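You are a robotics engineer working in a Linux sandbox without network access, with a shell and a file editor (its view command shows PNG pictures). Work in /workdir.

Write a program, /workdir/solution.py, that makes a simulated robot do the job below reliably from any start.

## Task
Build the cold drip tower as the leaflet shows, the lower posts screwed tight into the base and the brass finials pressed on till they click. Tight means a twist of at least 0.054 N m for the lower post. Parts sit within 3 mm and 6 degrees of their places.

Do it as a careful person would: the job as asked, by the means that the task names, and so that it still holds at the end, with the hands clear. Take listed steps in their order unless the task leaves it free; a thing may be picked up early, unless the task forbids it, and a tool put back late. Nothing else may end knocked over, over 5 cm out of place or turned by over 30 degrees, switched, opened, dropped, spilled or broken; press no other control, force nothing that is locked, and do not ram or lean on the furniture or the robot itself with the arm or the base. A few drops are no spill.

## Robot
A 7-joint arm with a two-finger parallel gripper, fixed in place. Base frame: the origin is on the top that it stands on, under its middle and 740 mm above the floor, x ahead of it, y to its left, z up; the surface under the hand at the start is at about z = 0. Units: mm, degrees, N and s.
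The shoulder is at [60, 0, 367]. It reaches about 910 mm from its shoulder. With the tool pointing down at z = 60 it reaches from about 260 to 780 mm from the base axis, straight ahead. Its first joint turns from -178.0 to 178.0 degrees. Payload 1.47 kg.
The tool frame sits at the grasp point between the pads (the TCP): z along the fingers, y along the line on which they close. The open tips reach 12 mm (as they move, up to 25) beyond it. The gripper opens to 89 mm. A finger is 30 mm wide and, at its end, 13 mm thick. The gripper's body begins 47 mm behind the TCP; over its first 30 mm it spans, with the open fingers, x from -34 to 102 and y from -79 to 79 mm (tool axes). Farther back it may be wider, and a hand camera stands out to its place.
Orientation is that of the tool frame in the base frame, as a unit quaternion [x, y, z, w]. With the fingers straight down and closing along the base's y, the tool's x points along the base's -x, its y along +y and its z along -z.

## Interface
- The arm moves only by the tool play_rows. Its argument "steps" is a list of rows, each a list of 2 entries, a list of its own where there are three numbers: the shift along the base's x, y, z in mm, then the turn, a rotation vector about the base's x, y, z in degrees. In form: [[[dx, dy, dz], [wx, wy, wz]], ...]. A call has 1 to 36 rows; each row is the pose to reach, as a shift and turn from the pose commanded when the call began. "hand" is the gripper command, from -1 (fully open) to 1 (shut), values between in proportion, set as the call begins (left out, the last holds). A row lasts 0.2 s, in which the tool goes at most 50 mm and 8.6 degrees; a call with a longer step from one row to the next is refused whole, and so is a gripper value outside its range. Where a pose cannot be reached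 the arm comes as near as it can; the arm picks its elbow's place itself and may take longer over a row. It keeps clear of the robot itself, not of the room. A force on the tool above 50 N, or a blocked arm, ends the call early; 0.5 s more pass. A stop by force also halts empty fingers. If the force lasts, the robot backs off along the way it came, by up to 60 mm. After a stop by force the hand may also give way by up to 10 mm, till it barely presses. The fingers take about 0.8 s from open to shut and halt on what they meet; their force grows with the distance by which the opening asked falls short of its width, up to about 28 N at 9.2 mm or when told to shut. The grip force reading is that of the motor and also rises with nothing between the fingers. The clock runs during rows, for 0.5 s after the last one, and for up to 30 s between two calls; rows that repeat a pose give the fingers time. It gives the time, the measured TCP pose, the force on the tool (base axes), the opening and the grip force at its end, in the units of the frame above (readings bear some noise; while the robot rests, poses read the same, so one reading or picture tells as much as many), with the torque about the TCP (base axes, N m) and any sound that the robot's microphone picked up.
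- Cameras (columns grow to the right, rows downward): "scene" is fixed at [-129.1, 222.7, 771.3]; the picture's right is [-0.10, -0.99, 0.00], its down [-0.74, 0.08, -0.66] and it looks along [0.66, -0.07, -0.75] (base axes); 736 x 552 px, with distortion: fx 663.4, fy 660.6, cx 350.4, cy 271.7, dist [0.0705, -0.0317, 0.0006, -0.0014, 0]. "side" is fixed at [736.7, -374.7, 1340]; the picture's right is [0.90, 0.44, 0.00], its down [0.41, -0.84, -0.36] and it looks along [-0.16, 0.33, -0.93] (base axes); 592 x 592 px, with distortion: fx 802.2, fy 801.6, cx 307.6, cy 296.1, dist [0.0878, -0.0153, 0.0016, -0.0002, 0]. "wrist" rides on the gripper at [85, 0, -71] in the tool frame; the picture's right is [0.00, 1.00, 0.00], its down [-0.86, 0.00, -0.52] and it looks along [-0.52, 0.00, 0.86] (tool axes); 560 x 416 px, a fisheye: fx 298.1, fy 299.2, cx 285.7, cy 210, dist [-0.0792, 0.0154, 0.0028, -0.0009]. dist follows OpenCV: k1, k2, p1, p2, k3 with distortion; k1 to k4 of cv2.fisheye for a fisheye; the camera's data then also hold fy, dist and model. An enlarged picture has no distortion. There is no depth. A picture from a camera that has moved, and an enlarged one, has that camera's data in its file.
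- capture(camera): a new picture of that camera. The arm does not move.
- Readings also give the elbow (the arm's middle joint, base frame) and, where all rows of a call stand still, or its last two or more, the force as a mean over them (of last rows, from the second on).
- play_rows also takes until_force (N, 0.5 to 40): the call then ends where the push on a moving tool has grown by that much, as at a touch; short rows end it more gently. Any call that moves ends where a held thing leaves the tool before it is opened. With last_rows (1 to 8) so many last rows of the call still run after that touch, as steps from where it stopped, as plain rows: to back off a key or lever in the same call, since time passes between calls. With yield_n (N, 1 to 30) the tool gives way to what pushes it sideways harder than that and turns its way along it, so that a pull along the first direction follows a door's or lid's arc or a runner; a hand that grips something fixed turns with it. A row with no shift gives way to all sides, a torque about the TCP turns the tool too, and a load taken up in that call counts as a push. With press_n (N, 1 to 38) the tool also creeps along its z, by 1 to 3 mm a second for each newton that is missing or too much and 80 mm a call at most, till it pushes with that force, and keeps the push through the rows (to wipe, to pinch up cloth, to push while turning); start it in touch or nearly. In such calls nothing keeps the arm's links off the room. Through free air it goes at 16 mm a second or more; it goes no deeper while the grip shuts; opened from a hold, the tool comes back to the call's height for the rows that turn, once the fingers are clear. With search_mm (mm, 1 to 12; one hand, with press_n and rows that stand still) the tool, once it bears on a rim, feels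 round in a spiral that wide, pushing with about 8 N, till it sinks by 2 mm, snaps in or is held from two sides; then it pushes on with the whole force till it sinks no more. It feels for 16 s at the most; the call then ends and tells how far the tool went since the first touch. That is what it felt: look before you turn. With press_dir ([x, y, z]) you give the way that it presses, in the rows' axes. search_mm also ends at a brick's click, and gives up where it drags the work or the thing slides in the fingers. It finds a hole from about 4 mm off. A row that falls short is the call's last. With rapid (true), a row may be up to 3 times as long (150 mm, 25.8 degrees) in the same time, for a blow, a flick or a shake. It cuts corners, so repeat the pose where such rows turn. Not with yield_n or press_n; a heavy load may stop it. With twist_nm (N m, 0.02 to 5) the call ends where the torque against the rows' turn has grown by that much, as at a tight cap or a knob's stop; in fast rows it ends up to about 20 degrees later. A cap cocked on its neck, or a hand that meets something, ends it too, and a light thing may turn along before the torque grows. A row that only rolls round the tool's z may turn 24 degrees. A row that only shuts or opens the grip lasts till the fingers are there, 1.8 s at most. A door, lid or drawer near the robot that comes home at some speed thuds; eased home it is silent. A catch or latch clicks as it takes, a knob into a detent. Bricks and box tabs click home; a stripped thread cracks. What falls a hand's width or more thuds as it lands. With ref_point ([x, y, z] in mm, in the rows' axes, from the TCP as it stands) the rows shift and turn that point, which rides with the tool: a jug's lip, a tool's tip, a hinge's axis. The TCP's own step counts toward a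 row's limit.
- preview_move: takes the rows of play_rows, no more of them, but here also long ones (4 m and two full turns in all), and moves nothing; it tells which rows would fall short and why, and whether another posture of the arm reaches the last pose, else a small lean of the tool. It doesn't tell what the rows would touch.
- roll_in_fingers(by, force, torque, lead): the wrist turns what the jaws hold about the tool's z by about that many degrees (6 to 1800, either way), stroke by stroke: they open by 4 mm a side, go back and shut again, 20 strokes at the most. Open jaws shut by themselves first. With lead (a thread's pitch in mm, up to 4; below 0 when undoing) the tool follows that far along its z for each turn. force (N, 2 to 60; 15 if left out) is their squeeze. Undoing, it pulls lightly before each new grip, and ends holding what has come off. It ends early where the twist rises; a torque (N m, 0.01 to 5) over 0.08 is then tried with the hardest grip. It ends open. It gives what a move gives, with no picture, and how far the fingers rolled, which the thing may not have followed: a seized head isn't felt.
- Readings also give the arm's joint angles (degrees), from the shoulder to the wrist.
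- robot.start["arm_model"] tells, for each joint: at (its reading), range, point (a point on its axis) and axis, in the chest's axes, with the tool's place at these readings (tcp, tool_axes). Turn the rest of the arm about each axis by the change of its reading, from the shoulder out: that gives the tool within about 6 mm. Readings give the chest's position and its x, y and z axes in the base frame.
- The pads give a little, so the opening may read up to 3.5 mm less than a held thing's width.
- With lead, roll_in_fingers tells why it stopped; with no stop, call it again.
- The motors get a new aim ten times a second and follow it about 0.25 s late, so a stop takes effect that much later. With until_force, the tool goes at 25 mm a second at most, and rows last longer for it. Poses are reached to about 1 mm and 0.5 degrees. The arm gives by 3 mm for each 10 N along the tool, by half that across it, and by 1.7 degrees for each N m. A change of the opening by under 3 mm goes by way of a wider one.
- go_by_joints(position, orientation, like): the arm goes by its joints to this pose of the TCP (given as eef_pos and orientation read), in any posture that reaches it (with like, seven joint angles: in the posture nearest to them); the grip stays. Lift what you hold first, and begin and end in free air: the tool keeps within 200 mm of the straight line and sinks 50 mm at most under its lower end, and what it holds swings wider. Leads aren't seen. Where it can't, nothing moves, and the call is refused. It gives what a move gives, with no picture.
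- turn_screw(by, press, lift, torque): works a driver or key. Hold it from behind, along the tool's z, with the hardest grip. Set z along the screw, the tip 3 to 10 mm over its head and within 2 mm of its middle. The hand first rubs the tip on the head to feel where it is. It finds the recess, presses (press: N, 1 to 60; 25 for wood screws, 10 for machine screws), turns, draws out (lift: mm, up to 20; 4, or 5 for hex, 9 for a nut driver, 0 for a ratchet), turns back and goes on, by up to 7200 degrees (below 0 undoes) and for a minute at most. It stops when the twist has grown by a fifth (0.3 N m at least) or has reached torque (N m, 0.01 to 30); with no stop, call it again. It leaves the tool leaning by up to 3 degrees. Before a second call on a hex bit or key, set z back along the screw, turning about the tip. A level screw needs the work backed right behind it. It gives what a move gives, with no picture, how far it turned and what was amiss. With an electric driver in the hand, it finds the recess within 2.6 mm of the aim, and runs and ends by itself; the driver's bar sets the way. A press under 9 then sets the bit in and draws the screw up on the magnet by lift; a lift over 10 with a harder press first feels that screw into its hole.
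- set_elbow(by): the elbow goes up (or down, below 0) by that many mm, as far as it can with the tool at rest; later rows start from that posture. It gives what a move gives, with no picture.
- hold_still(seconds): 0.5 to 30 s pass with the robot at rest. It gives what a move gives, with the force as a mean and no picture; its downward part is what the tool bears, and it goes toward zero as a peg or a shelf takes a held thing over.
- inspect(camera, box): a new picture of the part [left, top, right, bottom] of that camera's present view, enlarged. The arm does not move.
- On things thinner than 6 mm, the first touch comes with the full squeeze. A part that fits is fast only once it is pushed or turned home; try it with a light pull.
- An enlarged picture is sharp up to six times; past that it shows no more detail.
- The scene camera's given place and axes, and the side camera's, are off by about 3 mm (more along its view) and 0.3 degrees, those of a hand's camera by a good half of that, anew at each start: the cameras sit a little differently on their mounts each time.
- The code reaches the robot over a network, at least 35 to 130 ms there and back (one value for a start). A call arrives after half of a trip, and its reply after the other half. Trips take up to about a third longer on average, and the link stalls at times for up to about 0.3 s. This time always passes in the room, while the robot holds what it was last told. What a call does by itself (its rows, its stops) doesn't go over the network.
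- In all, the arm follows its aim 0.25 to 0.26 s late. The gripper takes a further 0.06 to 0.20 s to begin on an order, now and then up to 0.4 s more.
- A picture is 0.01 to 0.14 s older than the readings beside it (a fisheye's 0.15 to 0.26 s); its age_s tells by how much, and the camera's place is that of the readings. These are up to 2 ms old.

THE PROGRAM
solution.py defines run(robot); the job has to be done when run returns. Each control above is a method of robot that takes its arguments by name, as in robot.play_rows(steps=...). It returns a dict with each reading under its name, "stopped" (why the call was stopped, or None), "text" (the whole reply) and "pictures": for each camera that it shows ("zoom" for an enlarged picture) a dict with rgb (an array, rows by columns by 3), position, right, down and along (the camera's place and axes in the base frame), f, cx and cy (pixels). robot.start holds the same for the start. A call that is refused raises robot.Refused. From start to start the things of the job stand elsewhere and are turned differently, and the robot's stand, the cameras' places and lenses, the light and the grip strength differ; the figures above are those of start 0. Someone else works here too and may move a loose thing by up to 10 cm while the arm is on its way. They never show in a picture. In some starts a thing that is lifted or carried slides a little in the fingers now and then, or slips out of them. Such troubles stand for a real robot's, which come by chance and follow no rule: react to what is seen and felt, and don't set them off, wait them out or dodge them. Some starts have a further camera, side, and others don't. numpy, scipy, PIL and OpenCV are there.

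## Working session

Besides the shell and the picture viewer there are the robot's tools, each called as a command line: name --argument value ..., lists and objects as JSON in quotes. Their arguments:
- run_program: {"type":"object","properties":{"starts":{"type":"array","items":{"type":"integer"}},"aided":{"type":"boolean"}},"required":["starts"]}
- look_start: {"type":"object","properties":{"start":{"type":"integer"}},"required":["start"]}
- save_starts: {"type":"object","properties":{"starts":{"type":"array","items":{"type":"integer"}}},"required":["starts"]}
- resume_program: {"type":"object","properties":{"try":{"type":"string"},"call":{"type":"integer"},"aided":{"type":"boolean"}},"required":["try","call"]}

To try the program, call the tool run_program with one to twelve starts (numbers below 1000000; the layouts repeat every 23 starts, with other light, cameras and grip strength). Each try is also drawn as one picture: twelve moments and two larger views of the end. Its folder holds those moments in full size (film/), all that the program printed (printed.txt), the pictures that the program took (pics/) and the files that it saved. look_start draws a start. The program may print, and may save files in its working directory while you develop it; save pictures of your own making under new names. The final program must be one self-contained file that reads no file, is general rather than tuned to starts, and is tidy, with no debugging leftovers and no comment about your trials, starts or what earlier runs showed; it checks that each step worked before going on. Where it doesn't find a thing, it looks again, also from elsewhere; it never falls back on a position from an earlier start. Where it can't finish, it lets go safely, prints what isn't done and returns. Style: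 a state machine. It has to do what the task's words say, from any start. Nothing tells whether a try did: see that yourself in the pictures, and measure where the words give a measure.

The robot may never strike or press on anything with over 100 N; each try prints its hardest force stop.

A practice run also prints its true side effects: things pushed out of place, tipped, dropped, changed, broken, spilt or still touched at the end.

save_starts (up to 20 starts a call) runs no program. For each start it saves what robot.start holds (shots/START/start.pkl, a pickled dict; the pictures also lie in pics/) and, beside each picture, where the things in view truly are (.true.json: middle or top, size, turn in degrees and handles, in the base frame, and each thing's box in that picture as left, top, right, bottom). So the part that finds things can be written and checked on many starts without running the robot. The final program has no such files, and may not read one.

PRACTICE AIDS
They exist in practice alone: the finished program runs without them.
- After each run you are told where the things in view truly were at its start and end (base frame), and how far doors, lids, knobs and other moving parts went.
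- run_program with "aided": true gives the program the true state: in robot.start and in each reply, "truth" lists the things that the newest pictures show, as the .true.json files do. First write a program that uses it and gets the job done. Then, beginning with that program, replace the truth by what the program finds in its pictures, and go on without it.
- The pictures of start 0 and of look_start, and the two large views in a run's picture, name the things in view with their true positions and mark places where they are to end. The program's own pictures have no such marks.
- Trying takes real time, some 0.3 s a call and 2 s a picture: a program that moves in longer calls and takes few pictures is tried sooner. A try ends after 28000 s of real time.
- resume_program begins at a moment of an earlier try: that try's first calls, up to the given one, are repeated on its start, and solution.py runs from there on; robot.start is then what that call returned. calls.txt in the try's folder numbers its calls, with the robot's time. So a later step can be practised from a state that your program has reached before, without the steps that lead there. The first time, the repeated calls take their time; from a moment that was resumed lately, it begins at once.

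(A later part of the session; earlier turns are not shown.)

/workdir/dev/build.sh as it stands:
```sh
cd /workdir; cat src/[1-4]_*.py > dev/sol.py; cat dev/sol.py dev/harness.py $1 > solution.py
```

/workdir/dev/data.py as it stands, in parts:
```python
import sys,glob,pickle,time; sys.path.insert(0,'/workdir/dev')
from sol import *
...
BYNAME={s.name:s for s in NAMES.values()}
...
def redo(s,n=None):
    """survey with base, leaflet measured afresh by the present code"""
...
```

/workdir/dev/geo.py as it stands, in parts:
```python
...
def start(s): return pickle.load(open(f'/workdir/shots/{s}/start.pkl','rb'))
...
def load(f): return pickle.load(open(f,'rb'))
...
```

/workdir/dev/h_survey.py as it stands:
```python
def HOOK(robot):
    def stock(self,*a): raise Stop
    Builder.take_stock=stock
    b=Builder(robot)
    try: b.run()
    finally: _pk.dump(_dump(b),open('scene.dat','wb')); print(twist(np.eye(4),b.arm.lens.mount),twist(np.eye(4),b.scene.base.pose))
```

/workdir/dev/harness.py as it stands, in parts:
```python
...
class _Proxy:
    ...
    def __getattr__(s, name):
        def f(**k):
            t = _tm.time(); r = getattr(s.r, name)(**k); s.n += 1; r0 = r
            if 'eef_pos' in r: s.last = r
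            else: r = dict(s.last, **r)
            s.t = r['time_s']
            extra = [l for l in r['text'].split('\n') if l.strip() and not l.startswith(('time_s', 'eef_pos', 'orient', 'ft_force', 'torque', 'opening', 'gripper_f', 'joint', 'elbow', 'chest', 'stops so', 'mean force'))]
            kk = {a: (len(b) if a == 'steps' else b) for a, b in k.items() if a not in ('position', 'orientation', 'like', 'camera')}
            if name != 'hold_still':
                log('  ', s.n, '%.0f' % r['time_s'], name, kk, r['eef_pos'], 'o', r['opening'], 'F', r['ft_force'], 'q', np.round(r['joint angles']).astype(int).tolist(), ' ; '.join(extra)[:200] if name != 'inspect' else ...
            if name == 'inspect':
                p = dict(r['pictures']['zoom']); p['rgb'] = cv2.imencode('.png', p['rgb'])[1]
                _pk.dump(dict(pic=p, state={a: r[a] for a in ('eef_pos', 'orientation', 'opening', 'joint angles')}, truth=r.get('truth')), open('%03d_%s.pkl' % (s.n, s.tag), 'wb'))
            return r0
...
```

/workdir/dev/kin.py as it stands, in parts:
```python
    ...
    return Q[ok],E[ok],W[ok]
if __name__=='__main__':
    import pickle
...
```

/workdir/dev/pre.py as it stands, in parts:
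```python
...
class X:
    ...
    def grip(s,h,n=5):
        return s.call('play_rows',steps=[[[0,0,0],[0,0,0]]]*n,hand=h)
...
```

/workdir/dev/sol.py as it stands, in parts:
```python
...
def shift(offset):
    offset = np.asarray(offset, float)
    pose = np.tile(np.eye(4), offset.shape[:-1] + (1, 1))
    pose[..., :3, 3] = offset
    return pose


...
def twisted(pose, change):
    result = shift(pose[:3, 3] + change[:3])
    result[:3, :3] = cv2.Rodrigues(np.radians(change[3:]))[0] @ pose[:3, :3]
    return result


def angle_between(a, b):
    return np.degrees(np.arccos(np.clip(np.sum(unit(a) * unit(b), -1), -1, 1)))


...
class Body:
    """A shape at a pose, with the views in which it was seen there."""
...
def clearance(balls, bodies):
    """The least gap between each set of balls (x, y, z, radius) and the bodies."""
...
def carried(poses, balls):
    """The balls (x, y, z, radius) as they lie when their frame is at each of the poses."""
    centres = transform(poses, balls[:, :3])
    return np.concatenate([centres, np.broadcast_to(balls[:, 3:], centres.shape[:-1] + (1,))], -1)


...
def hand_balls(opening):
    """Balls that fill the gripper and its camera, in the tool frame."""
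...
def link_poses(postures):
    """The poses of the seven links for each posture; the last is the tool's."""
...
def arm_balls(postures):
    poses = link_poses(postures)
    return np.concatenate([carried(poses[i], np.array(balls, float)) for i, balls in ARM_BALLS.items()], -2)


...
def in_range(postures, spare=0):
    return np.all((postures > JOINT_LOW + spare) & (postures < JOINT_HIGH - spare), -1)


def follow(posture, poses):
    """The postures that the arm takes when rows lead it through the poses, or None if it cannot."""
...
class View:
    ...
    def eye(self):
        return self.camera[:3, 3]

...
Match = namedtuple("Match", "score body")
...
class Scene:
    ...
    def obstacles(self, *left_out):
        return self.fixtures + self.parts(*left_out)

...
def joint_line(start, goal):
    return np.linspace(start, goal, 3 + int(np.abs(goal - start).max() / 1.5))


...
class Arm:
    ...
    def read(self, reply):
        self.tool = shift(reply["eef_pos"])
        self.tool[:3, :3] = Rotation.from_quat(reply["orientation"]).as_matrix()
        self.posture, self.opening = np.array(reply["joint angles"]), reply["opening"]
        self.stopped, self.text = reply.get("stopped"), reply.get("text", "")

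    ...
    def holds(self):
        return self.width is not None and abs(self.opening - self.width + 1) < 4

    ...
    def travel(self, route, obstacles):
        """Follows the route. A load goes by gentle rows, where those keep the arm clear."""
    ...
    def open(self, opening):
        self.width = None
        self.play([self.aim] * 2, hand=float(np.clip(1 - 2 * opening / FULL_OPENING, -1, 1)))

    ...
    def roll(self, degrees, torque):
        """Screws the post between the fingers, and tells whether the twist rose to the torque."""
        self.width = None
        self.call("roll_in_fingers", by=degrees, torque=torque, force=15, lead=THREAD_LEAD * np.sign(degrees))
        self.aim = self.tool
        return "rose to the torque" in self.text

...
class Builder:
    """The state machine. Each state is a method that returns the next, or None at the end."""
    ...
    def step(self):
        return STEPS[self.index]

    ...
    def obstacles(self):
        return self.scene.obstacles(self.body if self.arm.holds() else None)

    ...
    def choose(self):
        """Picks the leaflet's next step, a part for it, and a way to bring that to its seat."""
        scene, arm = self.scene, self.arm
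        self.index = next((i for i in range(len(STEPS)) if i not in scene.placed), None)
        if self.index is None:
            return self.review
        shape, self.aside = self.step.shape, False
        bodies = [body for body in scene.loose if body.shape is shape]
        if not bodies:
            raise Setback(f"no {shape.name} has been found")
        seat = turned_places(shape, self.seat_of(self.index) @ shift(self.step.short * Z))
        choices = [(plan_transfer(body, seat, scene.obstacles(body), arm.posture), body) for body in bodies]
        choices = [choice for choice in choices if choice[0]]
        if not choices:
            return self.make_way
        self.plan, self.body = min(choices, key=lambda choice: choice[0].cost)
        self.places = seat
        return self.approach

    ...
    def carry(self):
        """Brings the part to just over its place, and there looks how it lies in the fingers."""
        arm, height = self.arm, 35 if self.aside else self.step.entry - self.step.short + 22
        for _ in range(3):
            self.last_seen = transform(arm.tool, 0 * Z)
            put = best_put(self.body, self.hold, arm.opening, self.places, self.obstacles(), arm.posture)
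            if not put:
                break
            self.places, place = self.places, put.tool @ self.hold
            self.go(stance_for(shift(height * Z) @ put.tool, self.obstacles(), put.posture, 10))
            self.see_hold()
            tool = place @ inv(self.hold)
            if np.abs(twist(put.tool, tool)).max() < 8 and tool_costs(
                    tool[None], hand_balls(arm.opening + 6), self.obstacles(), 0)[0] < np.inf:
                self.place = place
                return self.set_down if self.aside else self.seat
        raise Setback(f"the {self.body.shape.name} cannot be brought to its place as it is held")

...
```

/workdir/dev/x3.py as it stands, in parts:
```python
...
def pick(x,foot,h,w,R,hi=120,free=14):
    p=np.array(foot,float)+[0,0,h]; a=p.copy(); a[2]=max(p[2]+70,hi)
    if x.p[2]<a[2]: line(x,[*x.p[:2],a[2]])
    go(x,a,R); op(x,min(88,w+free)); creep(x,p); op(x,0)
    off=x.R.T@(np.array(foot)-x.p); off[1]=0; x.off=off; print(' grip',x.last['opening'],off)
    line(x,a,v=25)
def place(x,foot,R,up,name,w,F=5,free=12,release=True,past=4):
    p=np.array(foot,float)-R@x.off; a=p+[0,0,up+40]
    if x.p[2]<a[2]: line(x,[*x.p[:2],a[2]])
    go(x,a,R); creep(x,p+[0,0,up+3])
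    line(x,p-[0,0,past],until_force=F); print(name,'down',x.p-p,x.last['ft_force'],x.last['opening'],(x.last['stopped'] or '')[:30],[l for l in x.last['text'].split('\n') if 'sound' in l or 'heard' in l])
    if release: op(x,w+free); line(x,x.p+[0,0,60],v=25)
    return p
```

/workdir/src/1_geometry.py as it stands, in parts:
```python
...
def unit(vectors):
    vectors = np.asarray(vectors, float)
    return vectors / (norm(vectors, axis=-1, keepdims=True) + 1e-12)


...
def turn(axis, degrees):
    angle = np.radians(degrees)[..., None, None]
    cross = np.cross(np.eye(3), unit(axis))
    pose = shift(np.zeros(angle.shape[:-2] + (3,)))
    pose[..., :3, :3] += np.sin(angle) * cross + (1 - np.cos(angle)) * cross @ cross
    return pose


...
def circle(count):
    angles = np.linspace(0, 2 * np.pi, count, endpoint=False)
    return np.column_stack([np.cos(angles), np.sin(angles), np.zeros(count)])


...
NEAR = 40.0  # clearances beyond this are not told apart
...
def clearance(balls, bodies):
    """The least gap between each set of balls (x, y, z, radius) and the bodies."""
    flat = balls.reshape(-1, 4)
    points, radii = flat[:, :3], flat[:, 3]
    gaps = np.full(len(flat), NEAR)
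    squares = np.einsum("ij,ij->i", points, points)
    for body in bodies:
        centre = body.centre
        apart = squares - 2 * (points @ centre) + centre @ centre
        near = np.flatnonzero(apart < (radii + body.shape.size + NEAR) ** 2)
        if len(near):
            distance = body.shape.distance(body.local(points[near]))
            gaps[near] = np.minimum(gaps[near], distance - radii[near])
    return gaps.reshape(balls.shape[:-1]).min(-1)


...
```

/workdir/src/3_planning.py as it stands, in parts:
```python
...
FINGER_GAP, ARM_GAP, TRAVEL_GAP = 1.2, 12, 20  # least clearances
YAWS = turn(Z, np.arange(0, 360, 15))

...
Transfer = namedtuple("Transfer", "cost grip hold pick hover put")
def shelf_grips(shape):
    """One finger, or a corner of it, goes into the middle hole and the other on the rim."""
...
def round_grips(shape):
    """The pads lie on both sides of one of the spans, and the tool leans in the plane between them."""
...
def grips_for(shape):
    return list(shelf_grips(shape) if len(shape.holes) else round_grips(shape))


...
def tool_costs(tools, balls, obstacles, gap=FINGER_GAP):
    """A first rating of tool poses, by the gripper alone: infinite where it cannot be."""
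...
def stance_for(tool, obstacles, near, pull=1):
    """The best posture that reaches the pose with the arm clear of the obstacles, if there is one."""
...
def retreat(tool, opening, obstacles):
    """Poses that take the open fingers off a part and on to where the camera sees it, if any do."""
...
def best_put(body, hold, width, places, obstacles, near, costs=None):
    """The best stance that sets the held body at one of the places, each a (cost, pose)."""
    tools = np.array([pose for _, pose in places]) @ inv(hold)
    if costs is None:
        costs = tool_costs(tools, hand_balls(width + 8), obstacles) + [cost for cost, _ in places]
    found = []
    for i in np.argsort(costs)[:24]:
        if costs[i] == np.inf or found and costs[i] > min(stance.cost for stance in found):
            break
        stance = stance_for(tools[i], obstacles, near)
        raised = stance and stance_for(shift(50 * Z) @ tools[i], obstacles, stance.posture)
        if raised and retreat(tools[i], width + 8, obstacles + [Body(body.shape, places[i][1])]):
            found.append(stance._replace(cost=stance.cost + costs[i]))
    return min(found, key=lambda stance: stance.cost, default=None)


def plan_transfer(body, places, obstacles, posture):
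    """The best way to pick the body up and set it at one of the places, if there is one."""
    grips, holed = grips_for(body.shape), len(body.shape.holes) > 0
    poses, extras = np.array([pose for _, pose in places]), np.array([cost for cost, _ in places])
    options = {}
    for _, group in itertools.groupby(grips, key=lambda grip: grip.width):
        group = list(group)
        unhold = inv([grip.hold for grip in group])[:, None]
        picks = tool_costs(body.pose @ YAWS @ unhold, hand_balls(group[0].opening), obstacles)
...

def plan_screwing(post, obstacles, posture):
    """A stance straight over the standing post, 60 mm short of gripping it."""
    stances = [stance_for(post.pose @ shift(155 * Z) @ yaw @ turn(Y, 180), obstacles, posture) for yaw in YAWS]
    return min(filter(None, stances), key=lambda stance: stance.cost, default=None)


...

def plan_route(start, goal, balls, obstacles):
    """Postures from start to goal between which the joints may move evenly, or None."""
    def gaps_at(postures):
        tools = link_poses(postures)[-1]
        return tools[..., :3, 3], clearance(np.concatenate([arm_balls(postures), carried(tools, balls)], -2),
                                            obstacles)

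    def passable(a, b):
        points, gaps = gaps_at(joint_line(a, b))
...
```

```bash
cd /workdir; cat > dev/mock.py <<'E'
"""kinematic mock: python dev/mock.py [-v] starts"""
import sys; sys.path.insert(0,'/workdir/dev')
from data import *
import sol
VERB='-v' in sys.argv
class Fake:
    class Refused(Exception): pass
    def __init__(s,st):
        s.q=np.array(st['joint angles'],float); s.T=link_poses(s.q)[-1]; s.o=88.9; s.t=0; s.calls=0; s.pics=0; s.swings=0; s.worst={}
        s.start=dict(st); s.start.update(s.reply())
    def reply(s,stopped=None,text=''):
        return {'eef_pos':s.T[:3,3],'orientation':Rotation.from_matrix(s.T[:3,:3]).as_quat(),'joint angles':s.q,'opening':s.o,'stopped':stopped,'text':text,'ft_force':[0,0,0],'torque':[0,0,0]}
    def check(s,Q,kind):
        b=s.b; tools=link_poses(Q)[-1]; held=b.arm.holds()
        obs=b.scene.obstacles(b.body if held or s.state in('grasp','screw','release','set_down') else None)
        g={'arm':clearance(arm_balls(Q),obs).min(),'hand':clearance(carried(tools,hand_balls(s.o)),obs).min()}
        if held and b.hold is not None and s.state=='carry': g['part']=clearance(carried(tools@b.hold,b.body.shape.skin),obs).min()
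        for k,v in g.items():
            if v<{'arm':8,'hand':.5,'part':2}[k]: print('    ! %s gap %.1f in %s %s'%(k,v,s.state,kind))
        if not in_range(Q).all(): print('    ! joint range in',s.state,Q[~in_range(Q)][0].round())
    def play_rows(s,steps,hand=None,until_force=None,**k):
        s.calls+=1; assert len(steps)<=36; S=np.array(steps); d=np.diff(np.r_[np.zeros((1,2,3)),S],axis=0)
        assert norm(d[:,0],axis=1).max()<=50 and norm(d[:,1],axis=1).max()<=8.6,(norm(d,axis=2).max(0))
        P=[twisted(s.T,x.ravel()) for x in S]; stopped=None; text=''; b=s.b
        if hand is not None: s.o=b.plan.grip.width if hand==1 else (1-hand)/2*88.9
        if until_force and b.arm.holds() and s.state in('seat','set_down','press'):
            z=b.place[2,3]; keep=[p for p in P if (p@b.hold)[2,3]>=z-.01]
            if len(keep)<len(P): p=P[len(keep)]; P=keep+[shift((z-(p@b.hold)[2,3])*Z)@p]; stopped='the force on the tool changed by as much as was asked'; text='heard: snap'
        Q=follow(s.q,P)
        if Q is None: print('    ! unreachable rows in',s.state); return s.reply('the arm was blocked')
        s.check(Q,'rows'); s.q,s.T=Q[-1],P[-1]; s.t+=.2*len(P)+.6
        return s.reply(stopped,text)
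    def go_by_joints(s,position,orientation,like):
        s.calls+=1; q=np.array(like); s.check(joint_line(s.q,q),'joints'); s.t+=1+np.abs(q-s.q).max()/50
        if s.b.arm.holds(): s.swings+=1; print('    ~ swing with load',np.round(q-s.q))
        s.q=q; s.T=link_poses(q)[-1]; return s.reply()
    def roll_in_fingers(s,**k): s.o=22.7; s.t+=40; return s.reply(text='rose to the torque')
    def hold_still(s,**k): return s.reply()
def mock(sn,seed=None):
    sc,C,W,T,d=redo(sn); sc.loose=[Body(BYNAME[n],p) for n,p in pickle.load(open(f'/workdir/tmp/w{sn}.pkl','rb'))]
    st=pickle.load(open(f'/workdir/shots/{sn}/start.pkl','rb')); r=Fake(st); r.start=st; b=Builder(r); r.b=b; b.scene=sc
    r.q=np.array(d['posture'],float); r.T=link_poses(r.q)[-1]; b.arm.read(r.reply()); b.arm.aim=r.T
    def look(*a,**k): r.pics+=1; r.t+=1
    b.arm.look=look; b.take_stock=lambda *a,**k:None
    sol.still_there=lambda *a,**k:True; sol.is_seated=lambda *a,**k:True; sol.find_held=lambda shape,e,*a,**k:Match(1,Body(shape,e))
    if hasattr(b,'mocked'): pass
    state=b.choose; t0=time.process_time(); n=0; line=''
    while state:
        r.state=state.__name__; t=time.process_time()
        try: nxt=state()
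        except Setback as e:
            print('    SETBACK',r.state,b.step.shape.name,e); n+=1; b.setbacks[b.index]+=1; nxt=b.recover if n<4 else None
        if r.state in('choose','make_way') and nxt and nxt.__name__=='approach':
            p=b.plan; msg='%s%s L%d c%.1f'%('ASIDE ' if b.aside else '',b.body.shape.name[:4],p.grip.lean,p.cost); line+=msg+'; '
            if VERB: print(msg,'hold',p.hold[:3,3].round(),'tilt %.0f/%.0f'%(angle_between(p.pick.tool[:3,2],-Z),angle_between(p.put.tool[:3,2],-Z)),p.pick.posture.round(),p.put.posture.round(),'%.1fs'%(time.process_time()-t))
        state=nxt
    print(sn,line,'| placed',len(sc.placed),'sim %.0f calls %d pics %d cpu %.0f'%(r.t,r.calls,r.pics,time.process_time()-t0),flush=True)
if __name__=='__main__':
    for a in sys.argv[1:]:
        if a!='-v': mock(int(a))
E
OMP_NUM_THREADS=1 timeout 500 python dev/mock.py -v 0 2>&1 | tail -70
```

```text
cara L0 c0.6 hold [ 0.  0. 41.] tilt 0/0 [ -7.  16.   4. 159. -13.   5. -20.] [ -1.  31.   3. 126.  -4.  24. -10.] 12.8s
lowe L0 c0.1 hold [ 0. -0. 95.] tilt 0/0 [ 21.  24.   3. 125.  -2.  30.  10.] [  8.  23.   1. 125.  -1.  32.  10.] 33.2s
lowe L0 c0.2 hold [ 0.  0. 95.] tilt 0/0 [ 28.  18.  -2. 135.   1.  26.  -5.] [  9.  15.  -9. 138.   5.  27.  -5.] 18.1s
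lowe L0 c0.3 hold [-0.  0. 95.] tilt 0/0 [ 27.  12.   2. 145.  -1.  23.   0.] [  6.  29.  -7. 115.   6.  36.  10.] 8.9s
wide L-1 c1.9 hold [-0. 45. 23.] tilt 0/0 [ 27.  15.  -2. 165.  79.   1.  20.] [ 12.  15.  -5. 133.   2.  33. -40.] 1.0s
    ~ swing with load [ -83.   55.   57.    1. -108.   79.   57.]
grou L0 c0.4 hold [-0. -0. 62.] tilt 0/0 [ 13.  13.   1. 155.  -1.  12.   0.] [ 10.  17.  -7. 126.   3.  37.   0.] 11.0s
filt L0 c5.0 hold [-0.  0. 62.] tilt 0/0 [ 21.   5.   5. 169.  -4.   6.   0.] [ 12.  14. -10. 125.   3.  42.   0.] 7.7s
spre L0 c2.8 hold [ 0. -0. 36.] tilt 0/0 [ 27.  16.   8. 162. -50.   3.  -5.] [ 13.  13. -10. 125.   3.  42.   0.] 6.1s
uppe L0 c0.2 hold [ 0. -0. 77.] tilt 0/0 [ 21.  36.  -0. 109.   1.  35. -10.] [  7.  12.   3. 123.  -1.  44.  -5.] 24.5s
uppe L0 c0.5 hold [ 0. -0. 77.] tilt 0/0 [17. 43.  2. 96. -2. 41.  5.] [-18.   3.  17. 135.  -2.  42.   0.] 16.5s
uppe L0 c0.3 hold [ 0.  0. 77.] tilt 0/0 [ 14.  51.   4.  81.  -5.  48. -10.] [ -3.  20.   3. 113.  -1.  48.   0.] 8.6s
narr L46 c3.1 hold [-16. -41.  21.] tilt 45/45 [-31.  81.  36.  67. -60.   2.  10.] [-32.   9.  11. 149. -57. -28.  25.] 1.1s
fini L0 c1.7 hold [ 0.  0. 34.] tilt 0/0 [ 21.  38.   4. 116.  -6.  26.   0.] [  5.   8.   5. 120.  -1.  51.  -5.] 27.9s
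fini L0 c1.8 hold [ 0.  0. 34.] tilt 0/0 [ 35.  23.   2. 146.  -3.  10.  -5.] [ 29.  -2. -30. 133.  -1.  49.   0.] 19.6s
fini L0 c3.0 hold [-9.  0. 30.] tilt 0/0 [ -8.  22.  -3. 156.  30.   2.  50.] [ -6.  18.   5. 108.  -2.  54.  30.] 8.2s
valv L0 c2.0 hold [ 0.  0. 60.] tilt 0/0 [ 14.  32.   3. 122.  -4.  27. -25.] [ 21.   8. -19. 122.   3.  50. -15.] 3.5s
    SETBACK carry valve there is no clear way
    ! arm gap 2.1 in recover rows
    ! hand gap -12.2 in recover rows
    ! arm gap -33.5 in recover rows
    ! hand gap -42.8 in recover rows
    ! arm gap -20.8 in recover rows
    ! hand gap -42.8 in recover rows
    ! arm gap -33.4 in recover rows
    ! hand gap -40.8 in recover rows
    ! arm gap -32.0 in recover rows
    ! hand gap -26.4 in recover rows
    ! hand gap -3.4 in search joints
ASIDE wate L45 c2.5 hold [-35.   0.  42.] tilt 45/45 [ 34.  55.  -4. 113.  17. -32.   0.] [ 78.  30. -12. 142. -45.  46. -15.] 3.6s
    SETBACK carry valve the water glass cannot be brought to its place as it is held
    ! hand gap -26.2 in recover rows
    ! hand gap -25.6 in recover rows
    ! hand gap -26.1 in recover rows
ASIDE wate L-30 c5.2 hold [42.  0. 80.] tilt 30/60 [26. 55. -8. 91. 67. 33. 70.] [ -72.   73.   52.  138.  -26.   47. -115.] 1.8s
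    SETBACK carry valve the water glass cannot be brought to its place as it is held
    ! hand gap -33.7 in recover rows
    ! hand gap -33.4 in recover rows
    ! arm gap 2.8 in recover rows
    ! hand gap -32.0 in recover rows
    ! arm gap 0.3 in recover rows
    ! hand gap -11.2 in recover rows
    SETBACK search valve there is no clear way
0 cara L0 c0.6; lowe L0 c0.1; lowe L0 c0.2; lowe L0 c0.3; wide L-1 c1.9; grou L0 c0.4; filt L0 c5.0; spre L0 c2.8; uppe L0 c0.2; uppe L0 c0.5; uppe L0 c0.3; narr L46 c3.1; fini L0 c1.7; fini L0 c1.8; fini L0 c3.0; valv L0 c2.0; ASIDE wate L45 c2.5; ASIDE wate L-30 c5.2;  | placed 15 sim 750 calls 239 pics 54 cpu 240
```

```bash
cd /workdir; python - <<'E'
p='src/3_planning.py'; s=open(p).read()
s=s.replace('''    return list(shelf_grips(shape) if len(shape.holes) else round_grips(shape))
''','''    return sorted(shelf_grips(shape) if len(shape.holes) else round_grips(shape), key=lambda grip: grip.cost)
''')
a=s.index('def plan_transfer('); b=s.index('def plan_screwing')
s=s[:a]+'''def pick_options(body, places, obstacles):
    """Ways to grip the body that leave the gripper room at one of the places, the best first."""
    poses, extras = np.array([pose for _, pose in places]), np.array([cost for cost, _ in places])
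    queue, order = [], itertools.count()
    for grip in grips_for(body.shape):
        while queue and queue[0][0] < 2 * grip.cost:
            yield heapq.heappop(queue)
        tools = body.pose @ YAWS @ inv(grip.hold)
        holds = inv(tools) @ body.pose if len(body.shape.holes) else grip.hold[None]
        puts = tool_costs(poses @ inv(holds)[:, None], hand_balls(grip.width + 8), obstacles) + extras
        if puts.min() < np.inf:
            costs = grip.cost + tool_costs(tools, hand_balls(grip.opening), obstacles)
            for cost, tool, hold, put_costs in zip(costs, tools, itertools.cycle(holds), itertools.cycle(puts)):
                if cost + put_costs.min() < np.inf:
                    heapq.heappush(queue, (cost + put_costs.min(), next(order), cost, grip, tool, hold, put_costs))
    yield from sorted(queue)


def plan_transfer(body, places, obstacles, posture):
    """The best way to pick the body up and set it at one of the places, if there is one."""
    found, tried = [], Counter()
    for bound, _, cost, grip, tool, hold, puts in pick_options(body, places, obstacles):
        if len(found) >= 16 or found and bound > min(transfer.cost for transfer in found):
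            break
        attitude = tuple(np.round(tool[:3, :3].ravel(), 2))
        tried[attitude] += 1
        pick = tried[attitude] <= 2 and stance_for(tool, obstacles, posture, 0.2)
        way = pick and retreat(tool, grip.opening, obstacles + [body])
        hover = way and stance_for(way[-1], obstacles + [body], pick.posture, 10)
        put = hover and best_put(body, hold, grip.width, places, obstacles, pick.posture, puts)
        if put:
            found.append(Transfer(cost + pick.cost + put.cost, grip, inv(tool) @ body.pose, pick, hover, put))
    return min(found, key=lambda transfer: transfer.cost, default=None)


'''+s[b:]
a=s.index('def plan_route(')
s=s[:a]+'''def waypoints(start, goal, obstacles):
    """Postures above and beside the two ends of a route, and its middle."""
    for end in (start, goal, (start + goal) / 2):
        tool = link_poses(end)[-1]
        outward = unit(tool[:3, 3] * [1, 1, 0])
        inward, sideways = 0.4 * (480 - tool[:3, 3] @ outward) * outward, np.cross(Z, outward)
        offsets = [up * Z + aside for up in (40, 100, 170, 250, 340) for aside in (0 * Z, inward, -140 * sideways)]
        offsets += [up * Z + aside for up in (20, 120) for aside in 50 * circle(6)]
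        for offset in offsets:
            stance = tool[2, 3] + offset[2] < 480 and stance_for(shift(offset) @ tool, obstacles, end, 10)
            if stance:
                yield stance.posture


def plan_route(start, goal, balls, obstacles):
    """Postures from start to goal between which the joints may move evenly, or None."""
    def gaps_at(postures):
        tools = link_poses(postures)[-1]
        everything = np.concatenate([arm_balls(postures) + [0, 0, 0, 4], carried(tools, balls)], -2)
        return tools[..., :3, 3], clearance(everything, obstacles)

    def risk(a, b):
        """How much closer than is safe the arm comes to things on the way from a to b."""
        points, gaps = gaps_at(joint_line(a, b))
        way = np.r_[0, np.cumsum(norm(np.diff(points, axis=0), axis=1))]
        eased_off = np.minimum(gaps[0] + 0.15 * way, gaps[-1] + 0.15 * (way[-1] - way)) - 1.5
        bow = norm(points - np.linspace(points[0], points[-1], len(points)), axis=1).max()
        sag = points[[0, -1], 2].min() - points[:, 2].min()
        if np.any(gaps < np.minimum(eased_off, 5)) or bow > 170 or sag > 35:
            return np.inf
        return np.max(np.minimum(eased_off, TRAVEL_GAP) - gaps, initial=0) / 3

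    if risk(start, goal) == 0:
        return [start, goal]
    nodes = [start, goal] + [node for node in waypoints(start, goal, obstacles) if gaps_at(node)[1] > 6]
    nodes = np.array(nodes)
    points, gaps = gaps_at(nodes)
    costs = norm(points[:, None] - points, axis=2) / 200 + np.abs(nodes[:, None] - nodes).max(2) / 120
    queue, reached = [(0, 0, True, [0])], set()
    while queue:
        bound, cost, checked, path = heapq.heappop(queue)
        if path[-1] in reached or cost == np.inf:
            continue
        if not checked:
            extra = risk(*nodes[path[-2:]])
            heapq.heappush(queue, (bound + extra, cost + extra, True, path))
            continue
        if path[-1] == 1:
            return list(nodes[path])
        reached.add(path[-1])
        for i in set(range(len(nodes))) - reached:
            so_far = cost + costs[path[-1], i] + 0.5 + (i > 1) * max(0, TRAVEL_GAP - gaps[i]) / 4
            heapq.heappush(queue, (so_far + 1.5 * costs[i, 1], so_far, False, path + [i]))
    return None

'''
open(p,'w').write(s)
p='src/1_geometry.py'; s=open(p).read()
s=s.replace('''    squares = np.einsum("ij,ij->i", points, points)
    for body in bodies:
        centre = body.centre
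        apart''','''    squares = np.einsum("ij,ij->i", points, points)
    centres, sizes = np.array([body.centre for body in bodies]), [body.shape.size for body in bodies]
    reach = radii.max(initial=0) + NEAR
    beyond = centres - centres.clip(points.min(0, initial=np.inf), points.max(0, initial=-np.inf))
    for i in np.flatnonzero(norm(beyond, axis=1) < np.add(sizes, reach)):
        body, centre = bodies[i], centres[i]
        apart''')
open(p,'w').write(s)
E
sh dev/build.sh dev/h_survey.py; OMP_NUM_THREADS=1 timeout 500 python -m cProfile -o tmp/prof dev/mock.py -v 0 2>&1 | cut -c1-150 | tail -32; python -c "
import pstats; pstats.Stats('tmp/prof').sort_stats('cumtime').print_stats(22)" | cut -c1-130 | tail -26
```

```text
cara L0 c0.6 hold [ 0.  0. 41.] tilt 0/0 [ -7.  16.   4. 159. -13.   5. -20.] [ -1.  31.   3. 126.  -4.  24. -10.] 6.7s
lowe L0 c0.1 hold [ 0. -0. 95.] tilt 0/0 [ 21.  24.   3. 125.  -2.  30.  10.] [  8.  23.   1. 125.  -1.  32.  10.] 18.7s
lowe L0 c0.2 hold [ 0.  0. 95.] tilt 0/0 [ 28.  18.  -2. 135.   1.  26.  -5.] [  9.  15.  -9. 138.   5.  27.  -5.] 12.5s
lowe L0 c0.3 hold [-0.  0. 95.] tilt 0/0 [ 27.  12.   2. 145.  -1.  23.   0.] [  6.  29.  -7. 115.   6.  36.  10.] 6.8s
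wide L-1 c1.9 hold [-0. 45. 23.] tilt 0/0 [ 27.  15.  -2. 165.  79.   1.  20.] [ 12.  15.  -5. 133.   2.  33. -40.] 1.3s
    ~ swing with load [ -79.   53.   55.   -6. -104.   75.   50.]
grou L0 c0.4 hold [-0. -0. 62.] tilt 0/0 [ 13.  13.   1. 155.  -1.  12.   0.] [ 10.  17.  -7. 126.   3.  37.   0.] 10.9s
filt L0 c5.0 hold [-0.  0. 62.] tilt 0/0 [ 21.   5.   5. 169.  -4.   6.   0.] [ 12.  14. -10. 125.   3.  42.   0.] 11.8s
spre L0 c2.8 hold [ 0. -0. 36.] tilt 0/0 [ 27.  16.   8. 162. -50.   3.  -5.] [ 13.  13. -10. 125.   3.  42.   0.] 10.0s
uppe L0 c0.2 hold [ 0. -0. 77.] tilt 0/0 [ 21.  36.  -0. 109.   1.  35. -10.] [  7.  12.   3. 123.  -1.  44.  -5.] 23.1s
uppe L0 c0.5 hold [ 0.  0. 77.] tilt 0/0 [ 17.  43.   2.  96.  -2.  41. -10.] [-18.   3.  17. 135.  -2.  41.   0.] 13.0s
uppe L0 c0.5 hold [ 0.  0. 77.] tilt 0/0 [20. 51. -4. 81.  4. 48. 60.] [ -3.  20.   3. 113.  -1.  48.  45.] 6.1s
narr L46 c3.1 hold [-16. -41.  21.] tilt 45/45 [-31.  81.  36.  67. -60.   2.  10.] [-32.   9.  11. 149. -57. -28.  25.] 1.1s
fini L0 c1.8 hold [ 0.  0. 30.] tilt 0/0 [ 21.  39.   4. 116.  -6.  26.   0.] [  5.   9.   4. 121.  -1.  51.  -5.] 15.7s
fini L0 c2.1 hold [ 0.  0. 30.] tilt 0/0 [ 36.  24.   1. 146.  -3.  10.  -5.] [ 35.  -2. -36. 133.  -1.  49.   0.] 10.1s
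fini L0 c3.0 hold [-9.  0. 30.] tilt 0/0 [ -8.  22.  -3. 156.  30.   2.  50.] [ -6.  18.   5. 108.  -2.  54.  30.] 3.0s
valv L0 c2.0 hold [ 0.  0. 60.] tilt 0/0 [ 14.  32.   3. 122.  -4.  27. -25.] [ 21.   8. -19. 122.   3.  50. -15.] 2.2s
wate L0 c0.7 hold [ 0.  0. 79.] tilt 0/0 [24. 53.  1. 80. -1. 47. -5.] [ 38.   5. -37. 118.   3.  58.   0.] 7.4s
lid L45 c4.8 hold [-27.   0.  36.] tilt 45/45 [ 22.  75. -18.  64. -25.  -1.  50.] [ -2. -18.   0. 155. -21.  -3.  20.] 9.0s
    ! arm gap 6.5 in grasp rows
The tower is built.
0 cara L0 c0.6; lowe L0 c0.1; lowe L0 c0.2; lowe L0 c0.3; wide L-1 c1.9; grou L0 c0.4; filt L0 c5.0; spre L0 c2.8; uppe L0 c0.2; uppe L0 c0.5; uppe L0

   ncalls  tottime  percall  cumtime  percall filename:lineno(function)
    414/1    0.005    0.000  218.152  218.152 {built-in method builtins.exec}
        1    0.001    0.001  218.152  218.152 dev/mock.py:1(<module>)
        1    0.003    0.003  217.486  217.486 dev/mock.py:39(mock)
       19    0.003    0.000  169.613    8.927 /workdir/dev/sol.py:1569(choose)
       27    0.040    0.001  169.607    6.282 /workdir/dev/sol.py:1174(plan_transfer)
      407    0.454    0.001  153.572    0.377 /workdir/dev/sol.py:1140(best_put)
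    52285   31.196    0.001  106.770    0.002 /workdir/dev/sol.py:231(clearance)
    20383    1.089    0.000  101.285    0.005 /workdir/dev/sol.py:1111(stance_for)
     9450    0.380    0.000   66.166    0.007 /workdir/dev/sol.py:1131(retreat)
    18918    1.111    0.000   63.621    0.003 /workdir/dev/sol.py:1123(way_out)
    31223    3.634    0.000   51.077    0.002 /workdir/dev/sol.py:393(link_poses)
    22991    0.513    0.000   44.988    0.002 /workdir/dev/sol.py:402(arm_balls)
   227424    9.588    0.000   44.828    0.000 /workdir/dev/sol.py:36(turn)
       36    0.004    0.000   35.077    0.974 /workdir/dev/sol.py:1485(go)
       18    0.002    0.000   34.399    1.911 /workdir/dev/sol.py:1643(carry)
   205090    7.967    0.000   28.792    0.000 /workdir/dev/sol.py:197(distance)
       36    0.087    0.002   27.549    0.765 /workdir/dev/sol.py:1257(plan_route)
  1373692   26.705    0.000   26.705    0.000 {method 'reduce' of 'numpy.ufunc' objects}
    20383    8.395    0.000   26.572    0.001 /workdir/dev/sol.py:407(postures_for)
     2342    0.110    0.000   19.277    0.008 /workdir/dev/sol.py:1259(gaps_at)
```

```bash
cd /workdir; python - <<'E'
p='src/3_planning.py'; s=open(p).read()
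s=s.replace("found and costs[i] > min(stance.cost for stance in found):\n            break\n        stance = stance_for(tools[i], obstacles, near)","found and costs[i] + SLACK > min(stance.cost for stance in found):\n            break\n        stance = stance_for(tools[i], obstacles, near)")
s=s.replace("found and bound > min(transfer.cost for transfer in found)","found and bound + 2 * SLACK > min(transfer.cost for transfer in found)")
s=s.replace("YAWS = turn(Z","SLACK = 0.3  # a gain in cost that is not worth searching for\nYAWS = turn(Z")
open(p,'w').write(s)
p='src/1_geometry.py'; s=open(p).read()
s=s.replace('''    cross = np.cross(np.eye(3), unit(axis))
''','''    x, y, z = unit(axis)
    cross = np.array([[0, -z, y], [z, 0, -x], [-y, x, 0]])
''')
open(p,'w').write(s)
p='dev/mock.py'; s=open(p).read()
s=s.replace("print('    ~ swing with load',np.round(q-s.q))","print('    ~ swing with load',s.b.body.shape.name,s.q.round(),q.round(),s.T[:3,3].round(),np.round(position))")
s=s.replace("    if hasattr(b,'mocked'): pass\n","    if '-r' in sys.argv:\n        tr=b.arm.travel\n        def travel(route,*a): print('      route',r.state,[(q.round().astype(int).tolist(),link_poses(q)[-1][:3,3].round().astype(int).tolist()) for q in route]); tr(route,*a)\n        b.arm.travel=travel\n")
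s=s.replace("if a!='-v'","if a[0]!='-'")
open(p,'w').write(s)
E
sh dev/build.sh dev/h_survey.py; OMP_NUM_THREADS=1 timeout 500 python dev/mock.py -v -r 0 2>&1 | cut -c1-260 > tmp/o1; grep -A5 "^wide" tmp/o1; grep -A3 "^narr\|^lid\|^valv" tmp/o1; tail -1 tmp/o1 | cut -c200-; grep -v route tmp/o1 | awk '{print $NF}' | tr '\n' ' '
```

```text
wide L-1 c1.9 hold [ 0. 45. 23.] tilt 0/0 [ 17.  14.   4. 166.  76.  -1.  35.] [ 14.  16.  -7. 131.   3.  33. -25.] 1.1s
      route approach [([19, 20, -21, 112, 9, 50, 38], [589, -9, 220]), ([34, -20, -27, 145, 43, 2, 30], [571, 29, 401]), ([106, -38, -85, 154, 122, -47, -20], [293, 10, 149])]
      route carry [([124, -33, -106, 157, 109, -34, -8], [294, 10, 89]), ([112, -42, -78, 144, 130, -58, -20], [319, 53, 209]), ([39, -21, -28, 154, 40, 5, 0], [514, 75, 318]), ([19, 10, -12, 129, 3, 41, -25], [517, 59, 189])]
    ~ swing with load wide shelf [ 95. -42. -67. 135. 109. -33. -79.] [ 19.  10. -12. 129.   3.  41. -25.] [514.  75. 318.] [517.  59. 189.]
grou L0 c0.4 hold [-0.  0. 62.] tilt 0/0 [ 13.  13.   1. 155.  -1.  12. -15.] [ -5.  17.   7. 126.  -4.  37. -25.] 4.0s
      route approach [([20, 5, -13, 126, 1, 49, -24], [517, 59, 243]), ([19, -8, -5, 155, -1, 34, -15], [389, 82, 176])]
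narr L46 c3.1 hold [-16. -41.  21.] tilt 45/45 [-31.  81.  36.  67. -60.   2.  10.] [-32.   9.  11. 149. -57. -28.  25.] 1.3s
      route approach [([6, 12, -8, 105, 2, 62, 43], [589, -9, 305]), ([-35, 60, 30, 90, -57, -4, 15], [789, -44, 131])]
      route carry [([-31, 74, 34, 73, -55, 2, 8], [836, -31, 91]), ([-81, 6, 58, 142, -83, -21, 50], [546, -20, 276])]
fini L0 c1.8 hold [ 0.  0. 30.] tilt 0/0 [ 21.  39.   4. 116.  -6.  26. -30.] [  5.   9.   4. 121.  -1.  51.  -5.] 5.6s
--
valv L0 c2.0 hold [ 0.  0. 60.] tilt 0/0 [ 14.  32.   3. 122.  -4.  27. -25.] [ 21.   8. -19. 122.   3.  50. -15.] 2.1s
      route approach [([4, 12, -6, 99, 1, 69, 28], [597, -13, 346]), ([-1, 9, 20, 116, -4, 56, -25], [535, 148, 272]), ([10, 18, 8, 122, -4, 40, -25], [535, 148, 172])]
      route carry [([10, 26, 7, 122, -6, 32, -24], [535, 148, 112]), ([12, 10, 11, 121, -3, 49, -20], [510, 191, 232]), ([31, -4, -19, 121, -7, 63, -15], [504, 72, 325]), ([40, 5, -39, 118, 3, 59, -15], [539, 20, 298])]
wate L0 c0.7 hold [ 0.  0. 79.] tilt 0/0 [24. 53.  1. 80. -1. 47. -5.] [ 38.   5. -37. 118.   3.  58.   0.] 8.6s
--
lid L45 c4.8 hold [-27.   0.  36.] tilt 45/45 [ 22.  75. -18.  64. -25.  -1.  50.] [ -2. -18.   0. 155. -21.  -3.  20.] 4.3s
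      route approach [([17, 0, -15, 106, 0, 74, 2], [539, 20, 394]), ([33, 23, -23, 104, -11, 35, 30], [689, 104, 283]), ([36, 55, -27, 96, -16, -10, 45], [768, 183, 127])]
    ! arm gap 6.5 in grasp rows
      route carry [([24, 69, -18, 70, -17, -1, 41], [838, 183, 96]), ([7, -14, -6, 143, -16, 6, 15], [583, 20, 387]), ([2, -22, -2, 154, -15, 4, 15], [533, 20, 367])]
 fini L0 c3.0; valv L0 c2.0; wate L0 c0.7; lid L45 c4.8;  | p
2.1s 1.6s 0.2s 4.1s 1.1s 189.] 4.0s 8.1s 7.7s 2.3s 1.1s 1.6s 1.3s 5.6s 11.0s 2.9s 2.1s 8.6s 4.3s rows built. p 
```

```bash
cd /workdir; grep -n "q \[" runs/013_start21/printed.txt | cut -c1-175 | head -24; python - <<'E'
import pickle
d=pickle.load(open('/workdir/shots/0/start.pkl','rb'))
print([j['range'] for j in (d['arm_model']['joints'] if 'joints' in d['arm_model'] else d['arm_model'])])
E
```

```text
7:wide grip t 328.3 p [289.3, -11.4, 48.4] F [-1.0, -0.1, 0.8] T [-0.03, 0.0, -0.04] op 52.2 27.8 q [-3.8, 11.6, 2.0, 174.0, 3.5, -5.6, -65.5] stop None real 3.1Traceback (most recent call last):
  File "<stdin>", line 3, in <module>
TypeError: string indices must be integers, not 'str'
```

```bash
cd /workdir; python - <<'E'
import pickle
d=pickle.load(open('/workdir/shots/0/start.pkl','rb'))
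m=d['arm_model']; print({k:(v if k!='joints' else None) for k,v in m.items()}.keys()); 
for k,v in m.items(): print(k,[j['range'] for j in v['joints']] if isinstance(v,dict) and 'joints' in v else str(v)[:600])
E
cat tmp/k1.py | head -30; grep -h "q \[" runs/01[1-9]_start21/printed.txt | sed 's/ F \[.*q \[/ q [/' | cut -c1-130 | head -40
```

```text
dict_keys(['at', 'range', 'point', 'axis', 'slides', 'tcp', 'tool_axes'])
at [46.74, 3.99, 5.85, 116.38, -0.47, 59.64, -127.17]
range [[-175.0, 175.0], [-116.0, 118.0], [-175.0, 175.0], [-3.0, 181.0], [-175.0, 175.0], [-95.0, 178.0], [-175.0, 175.0]]
point [[60.0, 0.0, 0.0], [60.0, 0.0, 0.0], [74.0, 14.8, 292.3], [105.8, 56.5, 288.7], [308.6, 322.7, 182.5], [308.6, 322.7, 182.5], [354.5, 383.3, 85.5]]
axis [[0.0, 0.0, 1.0], [-0.7283, 0.6853, 0.0], [0.0477, 0.0507, 0.9976], [-0.7941, 0.6077, 0.0071], [0.5216, 0.6875, -0.5053], [-0.7967, 0.6044, 0.0], [0.0, 0.0001, -1.0]]
slides [False, False, False, False, False, False, False]
tcp [354.5, 383.3, -64.3]
tool_axes [[-1.0, 0.0002, 0.0], [0.0002, 1.0, 0.0001], [0.0, 0.0001, -1.0]]
import sys; sys.path.insert(0,'/workdir/dev')
from kin0 import *
np.set_printoptions(precision=1,suppress=True)
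def jac(q):
    p,R,_,_=fk(q); J=np.zeros((6,7))
    for i in range(7):
        p2,R2,_,_=fk(q+1e-3*np.eye(7)[i]); J[:3,i]=(p2-p)/1e-3; J[3:,i]=Rot.from_matrix(R2@R.T).as_rotvec(degrees=True)/1e-3
    return p,R,J
def track(q,pts,w=np.ones(7)):
    q=np.array(q,float); R0=fk(q)[1]
    for P in pts:
        a=fk(q)[0]
        for u in np.linspace(0,1,30)[1:]:
            for _ in range(2):
                p,R,J=jac(q); e=np.r_[a+(np.array(P)-a)*u-p,Rot.from_matrix(R0@R.T).as_rotvec(degrees=True)]
                q=q+w*(np.linalg.pinv(J*w)@e)
    return q
print(track([42.9,13.4,-12.6,144.5,7.2,22.6,24.2],[(405,193,230),(540,79,230),(540,79,130)]),[30.5,23.3,-21.0,124.4,14.3,34.5,-0.6])
q=[-12.7,75.8,13.6,55.4,49.9,25.4,-89.4]
print(track(q,[(850,-25,305)]),[-11.3,47.7,6.5,65.8,41.4,39.4,-69.5]); print(track(q,[(850,-25,305),(560.5,-15.4,297.2)]),[-21.0,-4.9,11.9,138.2,72.5,32.5,-102.9])
print(track([-5.2,68.5,3.4,79.8,-2.4,-13.4,-2.4],[(826,-30,314)]),[-6.5,36.2,4.8,89.8,-1.8,9.0,-2.0])
print(track([6.9,14.8,-4.4,125.7,1.9,39.7,1.3],[(537,20.4,225.8)]),[6.9,9.1,-4.6,123.7,1.1,47.3,1.7])
at t 7.1 p [466.4, -13.3, 180.9] q [5.7, -1.3, -8.5, 149.0, 11.0, 23.8, 142.7] stop None real 4.7
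later t 8.7 p [466.4, -13.1, 180.8] q [5.7, -1.3, -8.5, 149.0, 11.0, 23.8, 142.7] stop None real 1.3
at t 11.6 p [504.8, 17.4, 197.8] q [-2.8, 1.9, -6.4, 154.0, -49.3, -9.8, 36.6] stop None real 2.4
later t 13.3 p [504.6, 17.7, 197.4] q [-2.8, 1.9, -6.4, 154.0, -49.3, -9.8, 36.7] stop None real 1.4
pre t 18.8 p [362.0, -22.1, 52.4] q [-3.6, 15.2, -0.4, 161.0, 0.6, 4.0, -4.5] stop None real 1.9
grip t 20.5 p [361.8, -22.5, 53.3] q [-3.5, 15.0, -0.5, 161.1, 0.6, 4.1, -4.4] stop None real 4.0
above t 25.4 p [539.9, 21.7, 77.1] q [1.3, 28.6, 1.2, 125.6, -1.5, 25.9, 3.9] stop None real 2.8
pre t 35.2 p [405.3, 192.8, 106.5] q [42.9, 13.4, -12.6, 144.5, 7.2, 22.6, 24.2] stop None real 1.5
grip t 37.1 p [405.5, 192.9, 106.5] q [42.9, 13.4, -12.6, 144.5, 7.2, 22.6, 24.2] stop None real 4.2
above t 43.7 p [540.9, 78.3, 130.1] q [30.5, 23.3, -21.0, 124.4, 14.3, 34.5, -0.6] stop None real 3.2
wide grip t 328.3 p [289.3, -11.4, 48.4] q [-3.8, 11.6, 2.0, 174.0, 3.5, -5.6, -65.5] stop None real 3.1
start t 400.4 p [538.9, 20.9, 165.2] q [8.6, 16.2, -6.1, 125.9, 2.5, 38.1, 0.8] stop None real 0.0
lifted t 384.8 p [217.2, 235.4, 142.4] q [58.2, -12.3, -2.2, 166.6, -1.3, 25.7, 12.3] stop None real 2.6
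pre t 82.5 p [825.9, -30.3, 54.2] q [-5.1, 68.6, 3.2, 79.7, -2.4, -13.2, -2.5] stop None real 0.5
narrow grip t 84.4 p [825.6, -30.4, 54.6] q [-5.2, 68.5, 3.4, 79.8, -2.4, -13.4, -2.4] stop None real 3.0
up t 89.3 p [825.9, -30.7, 314.2] q [-6.5, 36.2, 4.8, 89.8, -1.8, 9.0, -2.0] stop None real 4.4
moved t 93.3 p [599.8, 99.8, 301.0] q [-4.7, 13.1, -3.1, 119.0, -108.4, -27.6, 82.0] stop None real 1.3
pre t 527.0 p [850.0, -24.9, 53.5] q [-12.6, 75.7, 13.6, 55.7, 49.9, 25.1, -89.6] stop None real 1.0
narrow grip t 528.9 p [850.1, -25.4, 54.4] q [-12.7, 75.8, 13.6, 55.4, 49.9, 25.4, -89.4] stop None real 5.1
up t 532.4 p [849.7, -25.3, 305.1] q [-11.3, 47.7, 6.5, 65.8, 41.4, 39.4, -69.5] stop None real 6.8
over t 537.4 p [560.5, -15.4, 297.2] q [-21.0, -4.9, 11.9, 138.2, 72.5, 32.5, -102.9] stop None real 6.5
```

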